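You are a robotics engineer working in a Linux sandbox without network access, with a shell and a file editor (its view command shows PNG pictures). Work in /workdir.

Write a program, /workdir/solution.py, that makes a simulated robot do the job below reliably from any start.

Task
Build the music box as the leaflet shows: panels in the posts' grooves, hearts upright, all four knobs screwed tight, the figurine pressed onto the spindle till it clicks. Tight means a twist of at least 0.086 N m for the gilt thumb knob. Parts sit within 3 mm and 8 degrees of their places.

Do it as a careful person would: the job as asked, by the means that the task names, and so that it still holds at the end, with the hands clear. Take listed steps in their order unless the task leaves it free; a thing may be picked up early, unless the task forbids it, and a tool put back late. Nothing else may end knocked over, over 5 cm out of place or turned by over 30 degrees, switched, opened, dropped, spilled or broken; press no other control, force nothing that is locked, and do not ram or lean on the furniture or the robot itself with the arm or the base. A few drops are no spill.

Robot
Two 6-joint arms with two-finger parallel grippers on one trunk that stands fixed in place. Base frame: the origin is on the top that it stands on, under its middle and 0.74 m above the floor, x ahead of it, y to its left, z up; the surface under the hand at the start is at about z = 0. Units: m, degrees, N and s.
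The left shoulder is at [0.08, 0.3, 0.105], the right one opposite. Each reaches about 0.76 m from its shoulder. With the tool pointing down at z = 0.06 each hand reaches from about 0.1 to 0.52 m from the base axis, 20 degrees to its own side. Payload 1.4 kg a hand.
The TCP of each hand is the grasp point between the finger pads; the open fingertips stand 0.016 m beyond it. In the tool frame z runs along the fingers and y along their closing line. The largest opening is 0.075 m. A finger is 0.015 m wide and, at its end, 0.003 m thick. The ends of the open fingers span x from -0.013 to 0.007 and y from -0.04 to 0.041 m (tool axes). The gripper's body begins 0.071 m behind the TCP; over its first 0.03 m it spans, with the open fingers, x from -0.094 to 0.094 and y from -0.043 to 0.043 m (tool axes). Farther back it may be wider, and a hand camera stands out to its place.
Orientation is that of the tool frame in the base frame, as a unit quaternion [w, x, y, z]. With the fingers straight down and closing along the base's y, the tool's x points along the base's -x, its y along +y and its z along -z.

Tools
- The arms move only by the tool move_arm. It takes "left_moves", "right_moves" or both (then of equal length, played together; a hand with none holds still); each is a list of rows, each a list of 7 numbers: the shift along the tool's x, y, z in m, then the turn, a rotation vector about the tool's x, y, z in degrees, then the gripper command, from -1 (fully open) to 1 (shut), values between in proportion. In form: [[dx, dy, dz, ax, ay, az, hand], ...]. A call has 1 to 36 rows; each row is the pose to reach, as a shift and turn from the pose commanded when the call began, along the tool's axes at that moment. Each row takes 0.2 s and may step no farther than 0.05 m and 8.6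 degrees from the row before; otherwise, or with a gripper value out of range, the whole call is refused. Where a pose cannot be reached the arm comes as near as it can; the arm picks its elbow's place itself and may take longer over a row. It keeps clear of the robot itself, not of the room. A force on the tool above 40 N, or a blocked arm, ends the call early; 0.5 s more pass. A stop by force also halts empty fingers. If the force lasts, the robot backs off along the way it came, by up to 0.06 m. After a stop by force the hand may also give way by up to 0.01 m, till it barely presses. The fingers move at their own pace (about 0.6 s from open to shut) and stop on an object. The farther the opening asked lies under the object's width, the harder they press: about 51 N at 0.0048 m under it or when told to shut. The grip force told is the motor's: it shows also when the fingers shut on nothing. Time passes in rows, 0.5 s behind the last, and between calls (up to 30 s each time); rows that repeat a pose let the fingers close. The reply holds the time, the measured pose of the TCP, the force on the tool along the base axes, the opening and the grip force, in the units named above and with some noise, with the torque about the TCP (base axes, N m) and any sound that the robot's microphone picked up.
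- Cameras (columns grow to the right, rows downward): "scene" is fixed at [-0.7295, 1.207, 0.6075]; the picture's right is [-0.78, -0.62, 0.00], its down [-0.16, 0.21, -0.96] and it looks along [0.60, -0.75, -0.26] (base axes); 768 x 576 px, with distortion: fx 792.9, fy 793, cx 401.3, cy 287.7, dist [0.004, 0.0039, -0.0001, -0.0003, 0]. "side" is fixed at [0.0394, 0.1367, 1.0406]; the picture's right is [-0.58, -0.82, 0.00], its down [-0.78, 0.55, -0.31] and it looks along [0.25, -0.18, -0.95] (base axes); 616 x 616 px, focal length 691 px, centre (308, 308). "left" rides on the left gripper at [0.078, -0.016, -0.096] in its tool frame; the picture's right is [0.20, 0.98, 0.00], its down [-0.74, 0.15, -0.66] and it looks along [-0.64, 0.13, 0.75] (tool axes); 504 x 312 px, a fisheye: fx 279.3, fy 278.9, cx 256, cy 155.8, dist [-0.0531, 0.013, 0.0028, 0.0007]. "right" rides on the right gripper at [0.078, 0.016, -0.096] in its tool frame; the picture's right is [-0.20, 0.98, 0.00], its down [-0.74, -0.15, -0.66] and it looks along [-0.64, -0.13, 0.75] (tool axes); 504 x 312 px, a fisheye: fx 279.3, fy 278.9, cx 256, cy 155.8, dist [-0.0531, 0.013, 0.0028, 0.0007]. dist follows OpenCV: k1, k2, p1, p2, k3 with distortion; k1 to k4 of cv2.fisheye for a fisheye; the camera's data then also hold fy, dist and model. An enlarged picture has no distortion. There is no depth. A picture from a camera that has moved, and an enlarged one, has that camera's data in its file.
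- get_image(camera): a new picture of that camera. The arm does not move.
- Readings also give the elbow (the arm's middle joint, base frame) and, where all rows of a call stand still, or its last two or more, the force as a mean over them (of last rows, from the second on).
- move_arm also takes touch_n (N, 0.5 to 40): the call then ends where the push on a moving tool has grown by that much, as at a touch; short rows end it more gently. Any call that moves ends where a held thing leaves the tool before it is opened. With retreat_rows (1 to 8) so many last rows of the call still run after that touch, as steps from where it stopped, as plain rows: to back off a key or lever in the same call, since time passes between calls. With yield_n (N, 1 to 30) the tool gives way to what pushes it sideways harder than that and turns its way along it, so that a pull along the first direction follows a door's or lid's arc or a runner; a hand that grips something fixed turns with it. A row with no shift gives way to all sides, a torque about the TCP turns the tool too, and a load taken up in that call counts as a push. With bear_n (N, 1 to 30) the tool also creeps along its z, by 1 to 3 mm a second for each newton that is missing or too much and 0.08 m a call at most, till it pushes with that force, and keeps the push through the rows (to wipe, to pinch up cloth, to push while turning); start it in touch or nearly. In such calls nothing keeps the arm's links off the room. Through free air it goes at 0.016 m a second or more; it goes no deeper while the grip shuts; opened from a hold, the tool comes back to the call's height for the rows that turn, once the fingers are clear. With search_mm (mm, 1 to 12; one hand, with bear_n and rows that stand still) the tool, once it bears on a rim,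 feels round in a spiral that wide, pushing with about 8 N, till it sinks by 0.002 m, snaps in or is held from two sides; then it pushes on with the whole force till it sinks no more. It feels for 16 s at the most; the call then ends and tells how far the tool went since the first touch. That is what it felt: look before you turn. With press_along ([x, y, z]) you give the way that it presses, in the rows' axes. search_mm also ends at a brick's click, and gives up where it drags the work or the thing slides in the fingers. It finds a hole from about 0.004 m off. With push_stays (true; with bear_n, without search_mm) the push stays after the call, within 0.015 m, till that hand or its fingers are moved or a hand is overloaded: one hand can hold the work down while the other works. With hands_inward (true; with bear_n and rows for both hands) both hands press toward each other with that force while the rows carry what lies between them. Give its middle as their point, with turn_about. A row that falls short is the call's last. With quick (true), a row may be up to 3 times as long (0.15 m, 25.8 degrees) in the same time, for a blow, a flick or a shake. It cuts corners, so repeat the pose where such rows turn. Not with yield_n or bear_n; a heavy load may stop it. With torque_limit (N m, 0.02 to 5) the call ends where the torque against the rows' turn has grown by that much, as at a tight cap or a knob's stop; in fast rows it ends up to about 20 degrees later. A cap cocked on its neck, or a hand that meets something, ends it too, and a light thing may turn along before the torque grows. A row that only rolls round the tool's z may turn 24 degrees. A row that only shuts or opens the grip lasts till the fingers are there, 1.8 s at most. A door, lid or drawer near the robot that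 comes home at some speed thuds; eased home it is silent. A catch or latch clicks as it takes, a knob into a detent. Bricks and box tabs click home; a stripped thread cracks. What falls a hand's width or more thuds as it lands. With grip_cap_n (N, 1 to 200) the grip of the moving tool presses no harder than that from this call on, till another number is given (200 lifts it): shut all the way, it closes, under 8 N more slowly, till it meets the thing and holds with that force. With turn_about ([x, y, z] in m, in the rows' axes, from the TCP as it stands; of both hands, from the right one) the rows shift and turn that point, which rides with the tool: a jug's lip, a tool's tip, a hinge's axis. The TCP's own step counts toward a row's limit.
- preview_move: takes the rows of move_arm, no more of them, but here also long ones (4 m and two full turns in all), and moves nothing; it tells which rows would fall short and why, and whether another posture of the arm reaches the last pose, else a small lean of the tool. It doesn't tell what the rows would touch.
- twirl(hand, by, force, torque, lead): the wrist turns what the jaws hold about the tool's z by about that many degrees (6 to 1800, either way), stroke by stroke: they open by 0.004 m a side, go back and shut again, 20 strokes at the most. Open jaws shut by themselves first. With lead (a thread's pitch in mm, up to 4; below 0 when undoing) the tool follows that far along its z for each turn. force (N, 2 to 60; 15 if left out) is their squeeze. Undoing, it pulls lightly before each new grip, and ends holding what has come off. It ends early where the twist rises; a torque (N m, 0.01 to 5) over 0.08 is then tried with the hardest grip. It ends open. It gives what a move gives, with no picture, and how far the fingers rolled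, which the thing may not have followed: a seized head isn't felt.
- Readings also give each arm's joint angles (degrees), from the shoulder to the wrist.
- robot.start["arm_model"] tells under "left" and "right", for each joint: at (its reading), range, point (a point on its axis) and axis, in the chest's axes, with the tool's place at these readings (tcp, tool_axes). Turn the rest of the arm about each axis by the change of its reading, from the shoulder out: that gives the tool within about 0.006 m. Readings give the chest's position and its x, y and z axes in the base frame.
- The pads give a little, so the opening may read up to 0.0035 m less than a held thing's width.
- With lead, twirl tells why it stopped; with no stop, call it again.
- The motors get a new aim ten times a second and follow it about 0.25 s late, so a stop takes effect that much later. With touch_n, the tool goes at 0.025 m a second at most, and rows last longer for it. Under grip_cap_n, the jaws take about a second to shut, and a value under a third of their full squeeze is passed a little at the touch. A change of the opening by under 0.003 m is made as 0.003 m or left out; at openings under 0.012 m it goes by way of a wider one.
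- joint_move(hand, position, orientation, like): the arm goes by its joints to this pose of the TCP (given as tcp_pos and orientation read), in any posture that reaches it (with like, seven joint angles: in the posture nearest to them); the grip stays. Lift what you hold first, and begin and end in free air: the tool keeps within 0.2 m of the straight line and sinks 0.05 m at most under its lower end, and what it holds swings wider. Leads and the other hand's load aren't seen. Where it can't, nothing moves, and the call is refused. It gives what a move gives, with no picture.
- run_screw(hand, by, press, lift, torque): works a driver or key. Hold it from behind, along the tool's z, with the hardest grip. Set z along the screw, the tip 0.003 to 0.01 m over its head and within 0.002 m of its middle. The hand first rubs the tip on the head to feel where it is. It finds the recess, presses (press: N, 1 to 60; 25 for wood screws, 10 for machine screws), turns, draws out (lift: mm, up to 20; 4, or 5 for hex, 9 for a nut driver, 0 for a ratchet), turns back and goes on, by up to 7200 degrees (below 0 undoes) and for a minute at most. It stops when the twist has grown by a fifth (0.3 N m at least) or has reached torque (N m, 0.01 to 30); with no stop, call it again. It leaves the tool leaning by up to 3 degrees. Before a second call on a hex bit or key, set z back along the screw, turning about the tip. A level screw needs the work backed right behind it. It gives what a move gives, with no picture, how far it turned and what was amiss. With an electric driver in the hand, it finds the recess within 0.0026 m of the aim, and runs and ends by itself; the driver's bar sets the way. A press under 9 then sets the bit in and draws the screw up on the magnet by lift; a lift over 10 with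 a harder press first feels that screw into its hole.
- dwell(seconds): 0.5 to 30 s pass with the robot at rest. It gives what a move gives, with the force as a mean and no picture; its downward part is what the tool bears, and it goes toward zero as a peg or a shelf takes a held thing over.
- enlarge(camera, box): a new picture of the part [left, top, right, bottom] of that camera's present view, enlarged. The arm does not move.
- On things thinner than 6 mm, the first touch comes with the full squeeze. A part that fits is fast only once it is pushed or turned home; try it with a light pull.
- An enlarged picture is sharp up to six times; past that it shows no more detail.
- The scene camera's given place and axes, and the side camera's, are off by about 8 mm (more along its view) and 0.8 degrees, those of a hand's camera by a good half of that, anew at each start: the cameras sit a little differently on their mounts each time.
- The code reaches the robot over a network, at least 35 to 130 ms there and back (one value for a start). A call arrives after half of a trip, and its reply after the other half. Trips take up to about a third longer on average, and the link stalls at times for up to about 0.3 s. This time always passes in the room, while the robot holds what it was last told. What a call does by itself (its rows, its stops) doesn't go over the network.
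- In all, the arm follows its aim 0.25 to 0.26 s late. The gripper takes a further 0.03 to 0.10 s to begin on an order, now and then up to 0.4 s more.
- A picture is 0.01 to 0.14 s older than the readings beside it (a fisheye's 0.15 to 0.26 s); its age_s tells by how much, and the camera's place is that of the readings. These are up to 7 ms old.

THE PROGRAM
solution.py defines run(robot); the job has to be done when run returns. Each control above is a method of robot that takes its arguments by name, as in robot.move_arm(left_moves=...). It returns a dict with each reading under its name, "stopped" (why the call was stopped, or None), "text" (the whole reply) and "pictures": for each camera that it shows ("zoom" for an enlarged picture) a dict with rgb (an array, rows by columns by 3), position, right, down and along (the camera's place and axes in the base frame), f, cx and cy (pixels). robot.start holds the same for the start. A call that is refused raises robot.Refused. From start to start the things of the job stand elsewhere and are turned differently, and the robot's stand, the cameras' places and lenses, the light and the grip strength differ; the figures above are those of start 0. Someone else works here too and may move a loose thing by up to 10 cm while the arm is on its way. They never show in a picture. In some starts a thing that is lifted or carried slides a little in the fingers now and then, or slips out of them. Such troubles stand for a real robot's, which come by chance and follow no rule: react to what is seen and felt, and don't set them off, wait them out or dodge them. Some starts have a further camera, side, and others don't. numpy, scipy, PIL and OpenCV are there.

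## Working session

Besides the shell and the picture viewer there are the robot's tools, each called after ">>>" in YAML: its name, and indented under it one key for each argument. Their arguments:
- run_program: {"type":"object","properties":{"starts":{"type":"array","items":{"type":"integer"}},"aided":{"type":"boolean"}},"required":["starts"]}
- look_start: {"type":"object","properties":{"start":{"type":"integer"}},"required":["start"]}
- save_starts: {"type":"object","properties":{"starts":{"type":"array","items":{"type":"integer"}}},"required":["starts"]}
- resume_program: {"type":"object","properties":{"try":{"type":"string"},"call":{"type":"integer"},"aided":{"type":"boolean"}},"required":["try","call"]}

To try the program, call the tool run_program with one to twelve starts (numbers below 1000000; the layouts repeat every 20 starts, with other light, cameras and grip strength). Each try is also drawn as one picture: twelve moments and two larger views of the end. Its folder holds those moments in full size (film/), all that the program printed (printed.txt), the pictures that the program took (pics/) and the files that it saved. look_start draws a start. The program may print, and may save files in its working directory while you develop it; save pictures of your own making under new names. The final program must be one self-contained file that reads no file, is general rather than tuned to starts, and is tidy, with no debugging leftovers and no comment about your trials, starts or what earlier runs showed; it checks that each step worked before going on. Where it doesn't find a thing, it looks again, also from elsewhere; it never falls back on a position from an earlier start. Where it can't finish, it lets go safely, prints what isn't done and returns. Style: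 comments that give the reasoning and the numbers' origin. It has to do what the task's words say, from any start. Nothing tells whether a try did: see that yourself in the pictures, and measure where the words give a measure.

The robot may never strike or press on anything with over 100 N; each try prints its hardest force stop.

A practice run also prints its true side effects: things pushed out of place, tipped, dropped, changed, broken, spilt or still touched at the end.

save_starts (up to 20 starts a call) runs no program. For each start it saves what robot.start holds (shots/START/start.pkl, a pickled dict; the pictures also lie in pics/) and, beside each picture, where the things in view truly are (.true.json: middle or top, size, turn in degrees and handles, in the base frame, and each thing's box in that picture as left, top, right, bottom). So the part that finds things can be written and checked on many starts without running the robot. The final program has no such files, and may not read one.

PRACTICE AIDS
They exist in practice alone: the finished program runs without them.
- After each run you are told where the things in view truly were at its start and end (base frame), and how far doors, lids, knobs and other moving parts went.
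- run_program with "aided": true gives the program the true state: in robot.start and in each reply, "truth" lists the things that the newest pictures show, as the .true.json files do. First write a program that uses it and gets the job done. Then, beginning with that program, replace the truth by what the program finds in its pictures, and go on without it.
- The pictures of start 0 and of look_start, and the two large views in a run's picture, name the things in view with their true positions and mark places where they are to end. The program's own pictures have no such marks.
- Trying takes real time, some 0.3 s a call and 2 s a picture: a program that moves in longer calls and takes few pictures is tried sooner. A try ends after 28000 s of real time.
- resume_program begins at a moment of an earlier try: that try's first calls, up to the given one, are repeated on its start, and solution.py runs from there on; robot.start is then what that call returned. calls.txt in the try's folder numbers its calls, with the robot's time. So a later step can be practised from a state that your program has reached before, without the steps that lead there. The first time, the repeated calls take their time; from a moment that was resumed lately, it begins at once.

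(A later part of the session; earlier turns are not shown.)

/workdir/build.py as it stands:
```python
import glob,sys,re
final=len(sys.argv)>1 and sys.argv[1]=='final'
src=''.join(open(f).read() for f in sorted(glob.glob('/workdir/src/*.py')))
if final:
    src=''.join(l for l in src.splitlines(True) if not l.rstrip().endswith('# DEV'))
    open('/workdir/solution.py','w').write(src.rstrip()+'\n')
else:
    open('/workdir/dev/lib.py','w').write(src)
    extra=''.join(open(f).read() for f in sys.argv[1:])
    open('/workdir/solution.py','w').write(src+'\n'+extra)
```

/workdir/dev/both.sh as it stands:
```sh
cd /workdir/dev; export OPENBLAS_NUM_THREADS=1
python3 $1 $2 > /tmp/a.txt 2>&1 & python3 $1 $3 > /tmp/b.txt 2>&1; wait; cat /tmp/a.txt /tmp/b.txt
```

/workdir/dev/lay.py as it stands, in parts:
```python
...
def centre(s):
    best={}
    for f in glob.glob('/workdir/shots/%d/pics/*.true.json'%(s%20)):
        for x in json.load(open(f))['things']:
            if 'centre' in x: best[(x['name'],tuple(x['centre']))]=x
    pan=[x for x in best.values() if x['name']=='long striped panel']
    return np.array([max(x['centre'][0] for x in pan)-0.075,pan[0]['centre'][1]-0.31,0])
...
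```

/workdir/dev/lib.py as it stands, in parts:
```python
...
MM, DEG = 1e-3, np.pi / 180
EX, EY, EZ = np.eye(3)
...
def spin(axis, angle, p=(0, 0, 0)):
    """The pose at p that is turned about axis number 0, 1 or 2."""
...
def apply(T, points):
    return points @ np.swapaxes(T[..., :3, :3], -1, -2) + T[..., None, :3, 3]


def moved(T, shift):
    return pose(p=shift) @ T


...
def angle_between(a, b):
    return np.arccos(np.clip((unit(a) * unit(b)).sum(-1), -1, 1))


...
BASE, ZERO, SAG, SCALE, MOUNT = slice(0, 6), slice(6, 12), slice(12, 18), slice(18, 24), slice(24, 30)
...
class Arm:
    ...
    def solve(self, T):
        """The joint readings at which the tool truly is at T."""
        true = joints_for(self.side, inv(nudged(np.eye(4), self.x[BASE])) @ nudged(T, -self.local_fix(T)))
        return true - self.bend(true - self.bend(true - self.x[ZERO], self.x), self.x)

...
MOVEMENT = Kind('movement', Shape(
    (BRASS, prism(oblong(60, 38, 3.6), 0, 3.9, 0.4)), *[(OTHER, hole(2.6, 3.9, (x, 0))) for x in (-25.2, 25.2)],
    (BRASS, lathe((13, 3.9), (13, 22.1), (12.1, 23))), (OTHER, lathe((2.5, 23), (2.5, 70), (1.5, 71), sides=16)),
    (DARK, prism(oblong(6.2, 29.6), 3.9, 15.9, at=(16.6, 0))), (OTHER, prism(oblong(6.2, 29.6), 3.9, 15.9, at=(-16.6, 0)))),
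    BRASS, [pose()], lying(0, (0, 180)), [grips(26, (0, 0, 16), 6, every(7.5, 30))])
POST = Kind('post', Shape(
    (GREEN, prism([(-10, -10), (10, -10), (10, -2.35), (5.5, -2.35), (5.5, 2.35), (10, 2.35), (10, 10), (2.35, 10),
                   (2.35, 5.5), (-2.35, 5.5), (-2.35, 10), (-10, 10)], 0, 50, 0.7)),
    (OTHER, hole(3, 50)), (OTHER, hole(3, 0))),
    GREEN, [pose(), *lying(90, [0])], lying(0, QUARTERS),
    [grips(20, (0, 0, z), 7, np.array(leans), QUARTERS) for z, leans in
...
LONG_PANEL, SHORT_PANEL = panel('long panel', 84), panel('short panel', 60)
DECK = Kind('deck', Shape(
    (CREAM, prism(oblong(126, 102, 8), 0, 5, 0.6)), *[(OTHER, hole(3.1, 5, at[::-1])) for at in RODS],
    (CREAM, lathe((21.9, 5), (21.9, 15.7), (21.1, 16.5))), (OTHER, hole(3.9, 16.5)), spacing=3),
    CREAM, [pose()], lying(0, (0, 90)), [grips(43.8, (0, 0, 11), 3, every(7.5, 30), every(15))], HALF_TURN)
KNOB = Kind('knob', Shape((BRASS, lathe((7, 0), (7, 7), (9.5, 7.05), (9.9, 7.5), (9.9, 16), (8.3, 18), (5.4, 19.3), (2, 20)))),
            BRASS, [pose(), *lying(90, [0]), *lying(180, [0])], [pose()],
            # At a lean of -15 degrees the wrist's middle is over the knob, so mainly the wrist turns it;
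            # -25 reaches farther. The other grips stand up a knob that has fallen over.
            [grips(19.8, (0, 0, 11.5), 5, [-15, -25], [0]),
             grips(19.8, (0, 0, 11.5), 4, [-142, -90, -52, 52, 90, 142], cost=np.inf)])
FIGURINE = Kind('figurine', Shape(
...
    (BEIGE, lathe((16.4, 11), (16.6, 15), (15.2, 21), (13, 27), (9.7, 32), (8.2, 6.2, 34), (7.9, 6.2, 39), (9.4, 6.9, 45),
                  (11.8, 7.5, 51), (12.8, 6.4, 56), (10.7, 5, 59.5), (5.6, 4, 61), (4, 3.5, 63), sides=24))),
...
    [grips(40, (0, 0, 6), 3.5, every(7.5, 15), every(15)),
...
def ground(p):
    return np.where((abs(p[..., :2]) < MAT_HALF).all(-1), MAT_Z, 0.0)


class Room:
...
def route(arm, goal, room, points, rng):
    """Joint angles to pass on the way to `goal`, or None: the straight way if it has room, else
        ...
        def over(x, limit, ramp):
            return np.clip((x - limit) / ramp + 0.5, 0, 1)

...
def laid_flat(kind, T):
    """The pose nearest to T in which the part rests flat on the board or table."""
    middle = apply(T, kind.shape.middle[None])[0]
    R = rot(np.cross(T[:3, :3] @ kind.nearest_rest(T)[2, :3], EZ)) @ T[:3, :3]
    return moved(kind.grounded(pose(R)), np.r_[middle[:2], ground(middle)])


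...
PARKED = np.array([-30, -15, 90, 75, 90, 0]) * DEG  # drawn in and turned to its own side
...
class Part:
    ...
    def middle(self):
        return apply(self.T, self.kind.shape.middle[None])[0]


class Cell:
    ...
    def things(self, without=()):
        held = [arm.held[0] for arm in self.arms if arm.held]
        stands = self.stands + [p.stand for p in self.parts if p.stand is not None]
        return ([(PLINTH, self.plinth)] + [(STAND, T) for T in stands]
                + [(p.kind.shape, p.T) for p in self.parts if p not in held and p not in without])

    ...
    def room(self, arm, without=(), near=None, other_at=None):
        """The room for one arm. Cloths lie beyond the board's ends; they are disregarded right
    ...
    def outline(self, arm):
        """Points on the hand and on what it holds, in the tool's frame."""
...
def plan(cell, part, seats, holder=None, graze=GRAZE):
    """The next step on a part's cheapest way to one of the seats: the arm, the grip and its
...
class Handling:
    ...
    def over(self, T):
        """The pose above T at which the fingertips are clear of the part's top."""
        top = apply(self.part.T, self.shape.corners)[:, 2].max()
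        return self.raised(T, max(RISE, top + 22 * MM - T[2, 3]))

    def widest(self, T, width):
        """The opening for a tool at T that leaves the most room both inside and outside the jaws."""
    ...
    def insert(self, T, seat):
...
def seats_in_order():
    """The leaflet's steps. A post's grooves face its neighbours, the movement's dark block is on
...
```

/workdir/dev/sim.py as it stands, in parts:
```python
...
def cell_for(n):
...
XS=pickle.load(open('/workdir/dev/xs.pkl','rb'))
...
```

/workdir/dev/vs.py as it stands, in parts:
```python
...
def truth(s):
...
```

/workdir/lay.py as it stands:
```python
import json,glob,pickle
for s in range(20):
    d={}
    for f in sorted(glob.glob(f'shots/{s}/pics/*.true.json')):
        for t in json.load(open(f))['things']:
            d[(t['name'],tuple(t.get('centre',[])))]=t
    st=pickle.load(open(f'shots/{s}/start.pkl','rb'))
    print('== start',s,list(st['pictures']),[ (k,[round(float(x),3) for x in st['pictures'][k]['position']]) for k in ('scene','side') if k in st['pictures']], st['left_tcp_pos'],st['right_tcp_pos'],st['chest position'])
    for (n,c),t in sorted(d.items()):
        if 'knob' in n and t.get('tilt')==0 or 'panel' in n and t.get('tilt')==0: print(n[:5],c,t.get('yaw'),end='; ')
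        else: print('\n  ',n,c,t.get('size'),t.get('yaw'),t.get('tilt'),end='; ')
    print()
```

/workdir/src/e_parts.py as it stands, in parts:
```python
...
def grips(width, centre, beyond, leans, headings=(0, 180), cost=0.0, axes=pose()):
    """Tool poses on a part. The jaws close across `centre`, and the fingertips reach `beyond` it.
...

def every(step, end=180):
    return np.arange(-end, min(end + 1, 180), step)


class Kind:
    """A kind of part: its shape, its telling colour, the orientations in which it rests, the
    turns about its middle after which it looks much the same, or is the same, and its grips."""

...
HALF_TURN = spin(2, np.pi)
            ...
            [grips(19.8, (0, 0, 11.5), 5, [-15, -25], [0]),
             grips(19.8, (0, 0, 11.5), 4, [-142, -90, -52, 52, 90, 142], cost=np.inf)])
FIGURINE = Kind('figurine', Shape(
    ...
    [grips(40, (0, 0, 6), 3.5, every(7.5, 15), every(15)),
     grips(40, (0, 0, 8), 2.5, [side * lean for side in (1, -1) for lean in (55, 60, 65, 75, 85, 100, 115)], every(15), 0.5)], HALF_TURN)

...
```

View /workdir/v/q2.png

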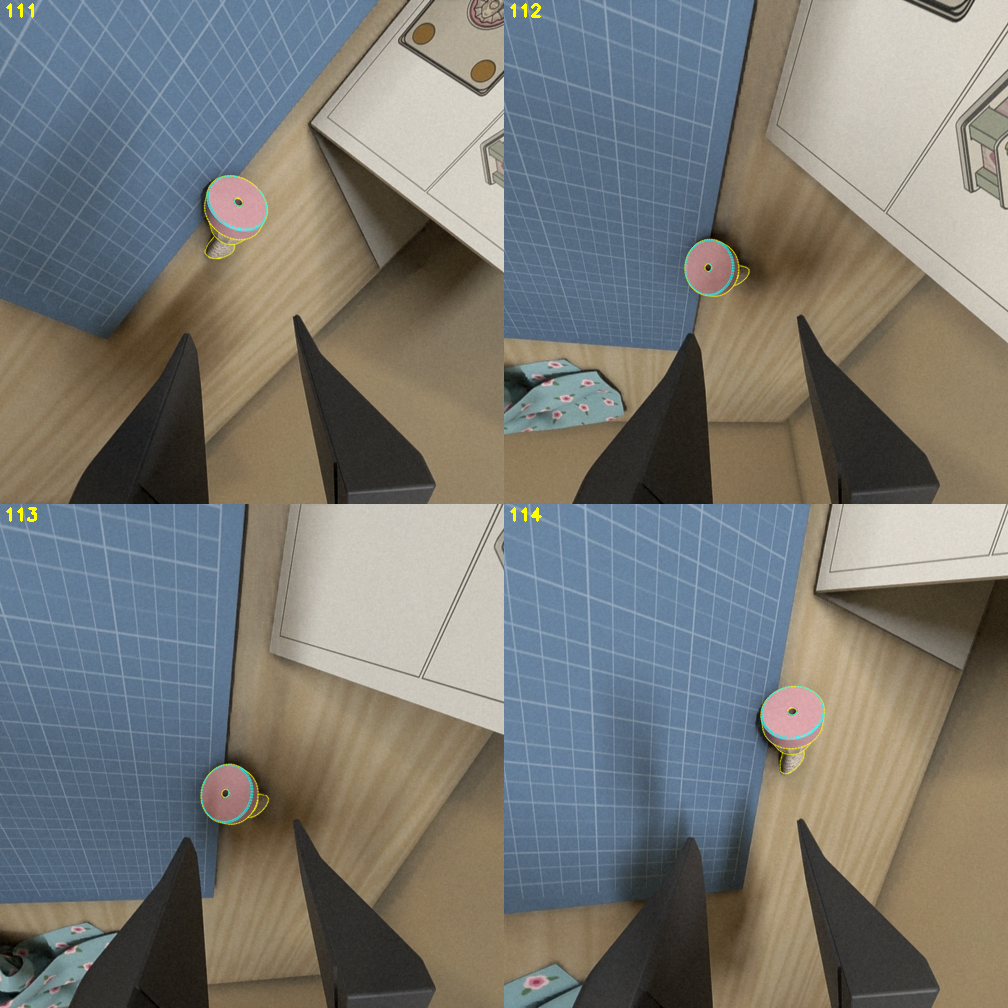

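```bash
cd /workdir/dev; cat > q3.py <<'EOF'
from vs import *
from lay import centre
for s in range(20):
    tr=truth(s);c=centre(s)
    f=lambda K:' '.join('(%d,%d%s)'%(p[0]/MM,p[1]/MM,' t%d'%t if t>5 else '') for k,p,y,t in tr if k is K)
    print(s,'c',(c[:2]/MM).round().astype(int).tolist(),'fig',f(FIGURINE),'deck',f(DECK),'mov',f(MOVEMENT),'posts',f(POST))
EOF
python3 q3.py; cat lay.py | head -20
```

```text
0 c [345, -70] fig (131,-224 t100) deck (40,-224) mov (92,188) posts (39,140) (84,-28) (-186,-2) (-192,40)
1 c [345, 30] fig (-42,-370 t100) deck (75,-352) mov (-12,-120) posts (111,143) (145,-23) (-147,8) (-151,-27)
2 c [295, -70] fig (-10,-339 t100) deck (40,-224) mov (73,168) posts (-26,120) (97,-91) (-152,8) (-142,128)
3 c [345, -70] fig (18,-407 t106) deck (29,-245) mov (107,16) posts (93,100) (149,-111) (-176,186) (-137,165)
4 c [345, -70] fig (130,-332 t100) deck (74,-228) mov (133,170) posts (5,213) (82,9) (-177,49 t63) (-79,-63)
5 c [345, -70] fig (1,-365 t100) deck (86,-227) mov (119,48) posts (101,-82) (149,-53) (-92,-28) (-208,98 t90)
6 c [345, 30] fig (-25,-374 t100) deck (104,-375) mov (34,185) posts (78,2) (98,165) (-210,159 t90) (-144,-51)
7 c [345, -170] fig (-39,-472 t107) deck (136,-306) mov (143,172) posts (-50,209) (128,63) (-93,112) (-124,22)
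8 c [345, -70] fig (178,-296 t126) deck (40,-224) mov (2,212) posts (149,60) (97,139) (-83,-42) (-157,77)
9 c [345, -70] fig (-45,-397 t100) deck (82,-223) mov (54,190) posts (-47,102) (64,-92) (-177,-44) (-199,113)
10 c [345, -70] fig (67,-485 t107) deck (23,-249) mov (-22,220) posts (121,194) (62,218) (-133,-25) (-200,-84 t90)
11 c [295, -70] fig (22,-384 t100) deck (54,-244) mov (56,199) posts (148,74) (110,-31) (-123,-73) (-80,-27)
12 c [345, 30] fig (-51,-364 t100) deck (19,-249) mov (121,48) posts (-34,104) (137,-56) (-105,-40) (-80,8)
13 c [345, -120] fig (-48,-405 t100) deck (97,-322) mov (10,217) posts (140,-43) (-23,122) (-182,167) (-105,-74)
14 c [345, -120] fig (100,-400 t100) deck (40,-224) mov (33,121) posts (-52,150) (105,118) (-135,-4) (-193,188)
15 c [295, -170] fig (90,-325 t100) deck (81,-221) mov (133,192) posts (80,-41) (146,6) (-65,154) (-117,89)
16 c [345, -20] fig (-57,-362 t100) deck (86,-253) mov (43,191) posts (-6,205) (133,-4) (-191,176 t90) (-81,-54)
17 c [295, -120] fig (-35,-428 t118) deck (91,-260) mov (91,-112) posts (45,95) (137,122) (-209,-37 t90) (-108,28)
18 c [345, 30] fig (-2,-446 t107) deck (70,-284) mov (-29,165) posts (109,48) (114,93) (-121,-89) (-175,-65)
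19 c [295, 30] fig (129,-321 t100) deck (40,-225) mov (134,94) posts (-30,-109) (107,-4) (-188,37) (-151,-73)
from vs import *
def centre(s):
    best={}
    for f in glob.glob('/workdir/shots/%d/pics/*.true.json'%(s%20)):
        for x in json.load(open(f))['things']:
            if 'centre' in x: best[(x['name'],tuple(x['centre']))]=x
    pan=[x for x in best.values() if x['name']=='long striped panel']
    return np.array([max(x['centre'][0] for x in pan)-0.075,pan[0]['centre'][1]-0.31,0])
if __name__=='__main__':
  for s in range(20):
    c=centre(s);d=lambda p,sd:np.hypot(p[0]+c[0]-.06,p[1]+c[1]+.3*sd)
    print(s,'c %.3f %.3f'%tuple(c[:2]),'rods',' '.join('%d/%d'%(d(r*MM,1)/MM,d(r*MM,-1)/MM) for r in RODS),'|',' '.join('%s(%d,%d%s)'%(k.name[0],p[0]/MM,p[1]/MM,'' if t<5 else ' t%d'%t) for k,p,y,t in sorted(truth(s),key=lambda r:r[0].name) if k in(POST,MOVEMENT,DECK,FIGURINE)))
```

```bash
cd /workdir/dev; cat > sim2.py <<'EOF'
# planner on random layouts: sim2.py first last [kinds]
from sim import *
def rested(kind,xy,heading,roll,com,tilts):
    best=None
    for t in tilts:
        T=spin(2,heading)@spin(1,t*DEG)@spin(2,roll);T=moved(T,np.r_[xy,0]-T[:3,:3]@com)
        P=apply(T,np.vstack([kind.shape.corners,kind.shape.skin]));T=moved(T,(ground(P)-P[:,2]).max()*EZ)
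        z=apply(T,com[None])[0,2]
        if best is None or z<best[0]-1e-5: best=z,T
    return best[1]
def apart(kind,T,things,d):
    a=cv2.convexHull(np.float32(apply(T,kind.shape.corners)[:,:2]))[:,0]
    for s,S in things:
        b=cv2.convexHull(np.float32(apply(S,s.corners)[:,:2]))
        if max(cv2.pointPolygonTest(b,tuple(map(float,p)),True) for p in a)>-d or max(cv2.pointPolygonTest(a,tuple(map(float,p)),True) for p in b[:,0])>-d: return False
    return True
def random_cell(n):
    rng=np.random.default_rng(n);c=cell_for(n%20);c.parts=[p for p in c.parts if p.kind in (KNOB,LONG_PANEL,SHORT_PANEL)]
    for a in c.arms:
        x=XS[rng.integers(len(XS))].copy();x[:3]+=a.x[:3];a.x=x
        off=rng.uniform(-6,6);a.x[0]+=4*MM*(off-a.x[ZERO][3]/DEG);a.x[9]=off*DEG
        a.link=PARKED.copy()
    def place(kind,lo,hi,d):
        while True:
            xy=rng.uniform(lo,hi)*MM;h=rng.uniform(-np.pi,np.pi)
            if kind is FIGURINE:
                xy=xy+rng.uniform(25,65)*MM*np.array([np.cos(h),np.sin(h)]);h+=rng.normal(0,.7)
                T=rested(kind,xy,h,rng.uniform(0,6.3),np.array([0,0,.02]),range(70,140,2))
            elif kind is POST and -0.176<xy[0]<-0.156:
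                T=rested(kind,xy-(rng.uniform(.015,.045),0),np.pi+rng.normal(0,.4),rng.integers(4)*np.pi/2,np.array([0,0,.025]),range(60,121,3))
            else: T=spin(2,h,np.r_[xy,ground(np.r_[xy,0])])
            m=apply(T,kind.shape.middle[None])[0]
            if apart(kind,T,c.things(),d*MM) and (m[0]<.16 or m[1]<-.25): c.parts.append(Part(kind,T));return
    place(DECK,(15,-380),(140,-215),8);place(MOVEMENT,(-35,-125),(145,222),8)
    for _ in range(4): place(POST,(-200,-115),(152,220),9)
    place(FIGURINE,(-60,-420),(150,-215),3)
    return c
def chain(c,part,free):
    line='';s=None
    for k in range(5):
        try:
            arm,g,w,T,s=plan(c,part,free)
            lean=lambda P:angle_between((P@g)[:3,2],-EZ)/DEG
            line+=' %s%d>%d'%(arm.name[0].upper(),lean(part.T),lean(T))
            h=Handling.__new__(Handling);h.cell,h.arm,h.part,h.kind,h.shape=c,arm,part,part.kind,part.kind.shape
            arm.width=arm.opening=h.widest(part.T@g,w)
            if not route(arm,arm.solve(h.over(part.T@g)),c.room(arm,near=part.middle),c.outline(arm),c.rng): line+='NOWAY'
        except Trouble: return line+' FAIL',None
        part.T=T if s else laid_flat(part.kind,T)
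        if s: break
    return line+('' if s else ' LOOP'),s
if __name__=='__main__':
  kinds=sys.argv[3] if len(sys.argv)>3 else 'mplsdkf'
  for n in range(int(sys.argv[1]),int(sys.argv[2])):
    c=random_cell(n);out='';t=time.time()
    for group in seats_in_order():
        for _ in group:
            free=[s for s in group if not s.part];kind=group[0].kind;s=None
            parts=[p for p in c.parts if p.kind is kind and p.seat is None];part=parts[0]
            for part in parts if kind.name[0] in kinds else []:
                T0=part.T;m=part.middle;line,s=chain(c,part,free)
                if not s or 'NOWAY' in line or line.count('>')>3: out+=' |%s(%d,%d ax %s)%s'%(kind.name[0],m[0]/MM,m[1]/MM,T0[:3,2].round(1).tolist(),line)
                if s: break
            s=s or free[0];part.seat=s;s.part=part;part.T=s.poses[0]
    if out: print(n,(centre(n%20)[:2]/MM).round().tolist(),out,'%.0fs'%(time.time()-t),flush=True)
EOF
time sh both.sh sim2.py "0 40 f" "40 80 f"
```

```text
2 [295.0, -70.0]  |f(165,-312 ax [0.8, 0.0, -0.6]) FAIL 3s
7 [345.0, -170.0]  |f(186,-289 ax [0.8, -0.2, -0.6]) FAIL 3s
72 [345.0, 30.0]  |f(167,-419 ax [0.8, -0.1, -0.6]) FAIL 3s
real	2m0.251s
user	3m41.062s
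sys	0m7.924s
```

```bash
cd /workdir; python3 - <<'EOF'
import sys;sys.path.insert(0,'dev');from ed import *
sub('e_parts.py',"""     grips(40, (0, 0, 8), 2.5, [side * lean for side in (1, -1) for lean in (55, 60, 65, 75, 85, 100, 115)], every(15), 0.5)], HALF_TURN)""",
"""     # It is stood up from leans of about 60 degrees; the last reach one that hangs head down over an edge.
     grips(40, (0, 0, 8), 2.5, both_ways(55, 60, 65, 75, 85, 100, 115), every(15), 0.5),
     grips(40, (0, 0, 5.5), 5, both_ways(130, 145, 160), every(15), np.inf)], HALF_TURN)""")
sub('e_parts.py',"""def every(step, end=180):
    return np.arange(-end, min(end + 1, 180), step)
""","""def every(step, end=180):
    return np.arange(-end, min(end + 1, 180), step)


def both_ways(*angles):
    return np.outer((1, -1), angles).ravel()
""")
sub('e_parts.py',"[-142, -90, -52, 52, 90, 142]","both_ways(52, 90, 142)")
EOF
python3 build.py; cd dev; for n in 2 7 72; do python3 sim2.py $n $((n+1)) f; done; time timeout 560 sh both.sh sim2.py "100 130" "130 160"
```

```text
113 [345.0, -120.0]  |k(-74,-260 ax [0.0, 0.0, 1.0]) FAIL |k(-74,-260 ax [0.0, 0.0, 1.0]) FAIL 11s
123 [345.0, -70.0]  |m(131,-29 ax [0.0, 0.0, 1.0]) FAIL 10s
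135 [295.0, -170.0]  |p(-186,186 ax [-0.5, 0.8, 0.0]) FAIL |p(-186,186 ax [-0.5, 0.8, 0.0]) FAIL |p(-186,186 ax [-0.5, 0.8, 0.0]) FAIL |p(-186,186 ax [-0.5, 0.8, 0.0]) FAIL 13s
146 [345.0, 30.0]  |p(-192,199 ax [-0.9, 0.5, 0.0]) FAIL |p(-192,199 ax [-0.9, 0.5, 0.0]) FAIL |p(-192,199 ax [-0.9, 0.5, 0.0]) FAIL |p(-192,199 ax [-0.9, 0.5, 0.0]) FAIL 12s
155 [295.0, -170.0]  |p(-192,-57 ax [-0.7, 0.7, 0.0]) FAIL |p(-192,-57 ax [-0.7, 0.7, 0.0]) FAIL |p(-192,-57 ax [-0.7, 0.7, 0.0]) FAIL 14s
real	5m31.597s
user	10m47.083s
sys	0m6.927s
```

```bash
cd /workdir && wc -l src/*.py && cat src/a_base.py src/e_parts.py
```

```text
    96 src/a_base.py
   218 src/b_view.py
   385 src/c_arm.py
   165 src/d_shape.py
   154 src/e_parts.py
   107 src/f_room.py
   276 src/g_find.py
   223 src/h_cell.py
   184 src/i_plan.py
   425 src/j_hand.py
   107 src/k_job.py
    35 src/z_dev.py
  2375 total
import contextlib
import functools
import itertools

import cv2
import numpy as np
from scipy.spatial import ConvexHull
from scipy.spatial.transform import Rotation

MM, DEG = 1e-3, np.pi / 180
EX, EY, EZ = np.eye(3)


class Trouble(Exception):
    """A step went wrong; the job looks again and repeats the step."""


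class Lost(Trouble):
    """A part is not, or not quite, where it was thought to be."""


# ---------------------------------------------------------------------------------------------
# Poses are 4 x 4 matrices; most helpers also take stacks of them.

def rot(v):
    v = np.asarray(v, float)
    return Rotation.from_rotvec(v.reshape(-1, 3)).as_matrix().reshape(v.shape[:-1] + (3, 3))


def rotvec(R):
    return Rotation.from_matrix(R.reshape(-1, 3, 3)).as_rotvec().reshape(R.shape[:-1])


def pose(R=np.eye(3), p=(0, 0, 0)):
    R, p = np.asarray(R, float), np.asarray(p, float)
    T = np.zeros(np.broadcast_shapes(R.shape[:-2], p.shape[:-1]) + (4, 4))
    T[..., :3, :3], T[..., :3, 3], T[..., 3, 3] = R, p, 1
    return T


def spin(axis, angle, p=(0, 0, 0)):
    """The pose at p that is turned about axis number 0, 1 or 2."""
    T = pose(p=np.zeros(np.shape(angle) + (3,)) + p)
    i, j = (axis + 1) % 3, (axis + 2) % 3
    T[..., i, i] = T[..., j, j] = np.cos(angle)
    T[..., j, i] = np.sin(angle)
    T[..., i, j] = -T[..., j, i]
    return T


def inv(T):
    R = np.swapaxes(T[..., :3, :3], -1, -2)
    return pose(R, -(R @ T[..., :3, 3:])[..., 0])


def apply(T, points):
    return points @ np.swapaxes(T[..., :3, :3], -1, -2) + T[..., None, :3, 3]


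def moved(T, shift):
    return pose(p=shift) @ T


def nudged(T, d):
    """T shifted by d[:3] and turned about its own origin by d[3:], both in the outer axes."""
    return pose(rot(d[..., 3:]) @ T[..., :3, :3], T[..., :3, 3] + d[..., :3])


def gap(A, B):
    """The d for which nudged(A, d) is B."""
    turn = rotvec(B[..., :3, :3] @ np.swapaxes(A[..., :3, :3], -1, -2))
    return np.concatenate([B[..., :3, 3] - A[..., :3, 3], turn], -1)


def norm(v):
    return np.linalg.norm(v, axis=-1)


def unit(v):
    return v / np.maximum(norm(v), 1e-12)[..., None]


def angle_between(a, b):
    return np.arccos(np.clip((unit(a) * unit(b)).sum(-1), -1, 1))


def spread(shift, turn):
    """Six standard deviations of a pose from one for the shift and one for the turn."""
    return np.repeat([shift, turn], 3)


def in_axes(R, shift, turn):
    """A pose's covariance from standard deviations (mm, degrees) along the axes R."""
    axes = np.kron(np.eye(2), R[:3, :3]) * np.r_[np.multiply(shift, MM), np.multiply(turn, DEG)]
    return axes @ axes.T


# ---------------------------------------------------------------------------------------------
# The kit. All sizes are in mm and were measured in close pictures against the board's grid.
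# A part's frame lies in the middle of its underside, with z up as it is built in.

CORNERS = np.array([[1, 1], [1, -1], [-1, -1], [-1, 1]])
RODS = CORNERS * (36, 48)
FLOOR, ROD_TOP, PIN_TOP = 31, 91.2, 40.2
POST_FOOT = FLOOR - 3  # the posts stand in shallow pockets
DECK_FOOT = POST_FOOT + 50
SPINDLE_TOP = FLOOR + 71


def grips(width, centre, beyond, leans, headings=(0, 180), cost=0.0, axes=pose()):
    """Tool poses on a part. The jaws close across `centre`, and the fingertips reach `beyond` it.
    The tool leans about the closing line; at lean 0 it comes down the z of `axes`. `cost` counts
    against using the grip in the box."""
    heading, lean = np.array(list(itertools.product(headings, leans))).T * DEG
    T = axes @ spin(2, heading, np.array(centre) * MM) @ spin(1, lean) @ DOWN @ pose(p=(0, 0, (beyond - 16) * MM))
    return T, np.full(len(T), width * MM), np.full(len(T), cost)


def every(step, end=180):
    return np.arange(-end, min(end + 1, 180), step)


def both_ways(*angles):
    return np.outer((1, -1), angles).ravel()


class Kind:
    """A kind of part: its shape, its telling colour, the orientations in which it rests, the
    turns about its middle after which it looks much the same, or is the same, and its grips."""

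    def __init__(self, name, shape, colour, rests, lookalikes, holds, twin=None):
        self.name, self.shape, self.colour = name, shape, colour
        self.telling = shape.skin[shape.skin_colour == colour]
        self.round = len(lookalikes) == 1
        centred = pose(p=shape.middle)
        self.lookalikes = centred @ np.array(lookalikes) @ inv(centred)
        self.twins = centred @ np.array([pose()] if twin is None else [pose(), twin]) @ inv(centred)
        self.rests = [self.grounded(R) for R in rests]
        self.stable = np.array([self.grounded(R @ turn @ twin) for R in rests
                                for turn in self.lookalikes for twin in self.twins])
        self.grips, self.widths, self.costs = (np.concatenate(part) for part in zip(*holds))

    def grounded(self, T):
        """The pose shifted till the part's middle is over the origin and it touches z = 0."""
        return moved(T, -np.r_[apply(T, self.shape.middle[None])[0, :2], apply(T, self.shape.corners)[:, 2].min()])

    def nearest_rest(self, T):
        return self.stable[(self.stable[:, 2, :3] @ T[2, :3]).argmax()]


HALF_TURN = spin(2, np.pi)


def lying(tilt, rolls):
    return list(spin(1, tilt * DEG) @ spin(2, np.array(rolls) * DEG))


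def panel(name, length, *stand):
    # The edges are bare wood; the heart is printed on both faces, point down, on a cream disc.
    a = np.arange(24) * np.pi / 12
    heart = np.c_[11.4 * np.sin(-a) ** 3, 24.2 + 9.5 * np.cos(a) - 3 * np.cos(2 * a) - 2 * np.cos(3 * a)]
    marks = [(colour, rings[..., [0, 2, 1]] * (1, -1, 1)) for y in (-1, 1) for colour, rings in
             ((OTHER, lathe((16.2, y * 2.03 - 0.02), (16.2, y * 2.03 + 0.02), at=(0, 23.4), sides=24)),
              (RED, prism(heart, y * 2.08 - 0.02, y * 2.08 + 0.02)))]
    shape = Shape((PINK, prism(oblong(length, 4), 0, 46)), *marks, *stand)
    shape.skin_colour[abs(shape.skin_normal[:, 1]) < 0.5] = OTHER
    if stand:
        return Kind(name, shape, RED, [pose()], [pose()], [grips(4, (0, 0, 36), 8, [0])])
    # One that has fallen flat is pinched by its edges, with the fingertips just over the board, and
    # stood on its foot or, being too long for the jaws, first on its end.
    edgewise = [(46, length / 2, spin(1, side * 90 * DEG, (0, 0, 23 * MM))) for side in (1, -1)] + [(length, 46, pose())]
    pinches = [grips(width, (0, 0, top - 8), beyond, (lean, -lean), (90, 270), np.inf, axes)
               for width, top, axes in edgewise if width < 70 for lean, beyond in ((50, -3.4), (90, 1.3))]
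    return Kind(name, shape, RED, [pose(), spin(0, 90 * DEG), spin(1, 90 * DEG)], [pose(), spin(1, np.pi)],
                [grips(4, (0, 0, 38), 7, every(7.5, 45)), *pinches], HALF_TURN)


QUARTERS = (0, 90, 180, 270)
MOVEMENT = Kind('movement', Shape(
    (BRASS, prism(oblong(60, 38, 3.6), 0, 3.9, 0.4)), *[(OTHER, hole(2.6, 3.9, (x, 0))) for x in (-25.2, 25.2)],
    (BRASS, lathe((13, 3.9), (13, 22.1), (12.1, 23))), (OTHER, lathe((2.5, 23), (2.5, 70), (1.5, 71), sides=16)),
    (DARK, prism(oblong(6.2, 29.6), 3.9, 15.9, at=(16.6, 0))), (OTHER, prism(oblong(6.2, 29.6), 3.9, 15.9, at=(-16.6, 0)))),
    BRASS, [pose()], lying(0, (0, 180)), [grips(26, (0, 0, 16), 6, every(7.5, 30))])
POST = Kind('post', Shape(
    (GREEN, prism([(-10, -10), (10, -10), (10, -2.35), (5.5, -2.35), (5.5, 2.35), (10, 2.35), (10, 10), (2.35, 10),
                   (2.35, 5.5), (-2.35, 5.5), (-2.35, 10), (-10, 10)], 0, 50, 0.7)),
    (OTHER, hole(3, 50)), (OTHER, hole(3, 0))),
    GREEN, [pose(), *lying(90, [0])], lying(0, QUARTERS),
    [grips(20, (0, 0, z), 7, np.array(leans), QUARTERS) for z, leans in
     ((34, every(10, 80)), (25, (-90, 90)), (16, 180 + every(10, 80)))], pose(rot(np.pi * unit(EX + EY))))
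LONG_PANEL, SHORT_PANEL = panel('long panel', 84), panel('short panel', 60)
DECK = Kind('deck', Shape(
    (CREAM, prism(oblong(126, 102, 8), 0, 5, 0.6)), *[(OTHER, hole(3.1, 5, at[::-1])) for at in RODS],
    (CREAM, lathe((21.9, 5), (21.9, 15.7), (21.1, 16.5))), (OTHER, hole(3.9, 16.5)), spacing=3),
    CREAM, [pose()], lying(0, (0, 90)), [grips(43.8, (0, 0, 11), 3, every(7.5, 30), every(15))], HALF_TURN)
KNOB = Kind('knob', Shape((BRASS, lathe((7, 0), (7, 7), (9.5, 7.05), (9.9, 7.5), (9.9, 16), (8.3, 18), (5.4, 19.3), (2, 20)))),
            BRASS, [pose(), *lying(90, [0]), *lying(180, [0])], [pose()],
            # At a lean of -15 degrees the wrist's middle is over the knob, so mainly the wrist turns it;
            # -25 reaches farther. The other grips stand up a knob that has fallen over.
            [grips(19.8, (0, 0, 11.5), 5, [-15, -25], [0]),
             grips(19.8, (0, 0, 11.5), 4, both_ways(52, 90, 142), cost=np.inf)])
FIGURINE = Kind('figurine', Shape(
    (ROSE, lathe((19.2, 0), (20, 0.8), (20, 10.2), (19.2, 11))), (OTHER, hole(2.8, 0)),
    (BEIGE, lathe((16.4, 11), (16.6, 15), (15.2, 21), (13, 27), (9.7, 32), (8.2, 6.2, 34), (7.9, 6.2, 39), (9.4, 6.9, 45),
                  (11.8, 7.5, 51), (12.8, 6.4, 56), (10.7, 5, 59.5), (5.6, 4, 61), (4, 3.5, 63), sides=24))),
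    ROSE, [pose(), *lying(100, [0])], lying(0, (0, 45, 90, 135)),
    [grips(40, (0, 0, 6), 3.5, every(7.5, 15), every(15)),
     # It is stood up from leans of about 60 degrees; the last reach one that hangs head down over an edge.
     grips(40, (0, 0, 8), 2.5, both_ways(55, 60, 65, 75, 85, 100, 115), every(15), 0.5),
     grips(40, (0, 0, 5.5), 5, both_ways(130, 145, 160), every(15), np.inf)], HALF_TURN)

PLINTH = Shape(
    (CREAM, prism(oblong(108.8, 132.8, 7.2), 18, 25.4)), (CREAM, prism(oblong(105.6, 129.6, 6.2), 25.4, FLOOR, 0.6)),
    *[(BRASS, lathe((2.4, FLOOR), (2.4, ROD_TOP - 1.3), (1.5, ROD_TOP), at=at, sides=12)) for at in RODS],
    *[(BRASS, lathe((1.9, FLOOR), (1.9, PIN_TOP - 1.4), (0.8, PIN_TOP), at=(0, y), sides=12)) for y in (-25, 25)],
    *[(CREAM, prism(oblong(21.2, 21.2), FLOOR, FLOOR + 0.03, at=at)) for at in RODS],
    *[(OTHER, prism(oblong(9, 111.3), 18, 26, at=(x, 0))) for x in (-59.2, 59.2)],
    *[(OTHER, prism(oblong(87.7, 9), 18, 26, at=(0, y))) for y in (-71.2, 71.2)], spacing=3)
STAND_SOLID = OTHER, prism(oblong(110, 22), -0.4, 10.6)
STAND = Shape(STAND_SOLID, spacing=4)
IN_STAND = {LONG_PANEL: panel('long panel', 84, STAND_SOLID), SHORT_PANEL: panel('short panel', 60, STAND_SOLID)}
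LEAFLET_FOOT, LEAFLET_HALF = 0.178, 0.21  # an A3 sheet that leans back by 30 degrees, behind the board

# A finger's sections: z, x from and to, and its inner and outer face from the jaw's opening.
FINGER = np.array([(-66, -88, 7, 3.4, 27), (-56, -84, 7, 3.4, 26), (-48, -66, 7, 2.9, 22), (-38, -55, 7, 2.4, 17),
                   (-26, -43.7, 7, 1.7, 13), (-12, -30.6, 6.6, 1, 8), (-4, -24, 6.6, 0.5, 5.8), (15.5, -5.5, 6.3, -0.5, 2.9)])


@functools.lru_cache(None)
def finger_shape(opening_mm):
    """Both fingers, 0.7 mm stouter than they are: what lies next to their outline is not used."""
    half = opening_mm / 2
    return Shape(*[(DARK, np.array([[(x, y, z + 0.7) for x, y in ((x1 + 0.7, y1), (x0 - 0.7, y1), (x0 - 0.7, y0), (x1 + 0.7, y0))]
                                    for z, x0, x1, inner, outer in FINGER
                                    for y0, y1 in [sorted((side * (half + inner - 0.7), side * (half + outer + 0.7)))]]))
                   for side in (1, -1)], spacing=50)


@functools.lru_cache(None)
def hand_points(opening_mm):
    """Points on the fingers, on the body with the camera (the data sheet's box), and on the wrist."""
    points = []
    for z in (16, 12, 7, 1, -6, -14, -23, -33, -44, -56):
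        x0, x1, inner, outer = (np.interp(z, FINGER[:, 0], FINGER[:, k]) for k in range(1, 5))
        points += itertools.product(np.linspace(x0, x1, int((x1 - x0) / (6 if z > -20 else 12)) + 2),
                                    np.outer((1, -1), opening_mm / 2 + np.array([inner, outer])).ravel(), [z])
    points += itertools.product(np.linspace(-94, 94, 15), np.linspace(-43, 43, 7), [-68])
    points += itertools.product((-94, -44, 0, 50, 100), (-45, 0, 45), (-100, -125))
    points += [(-44 + 42 * np.cos(a), 42 * np.sin(a), z) for a in every(45) * DEG for z in (-160, -200, -250)]
    return np.array(points) * MM
```

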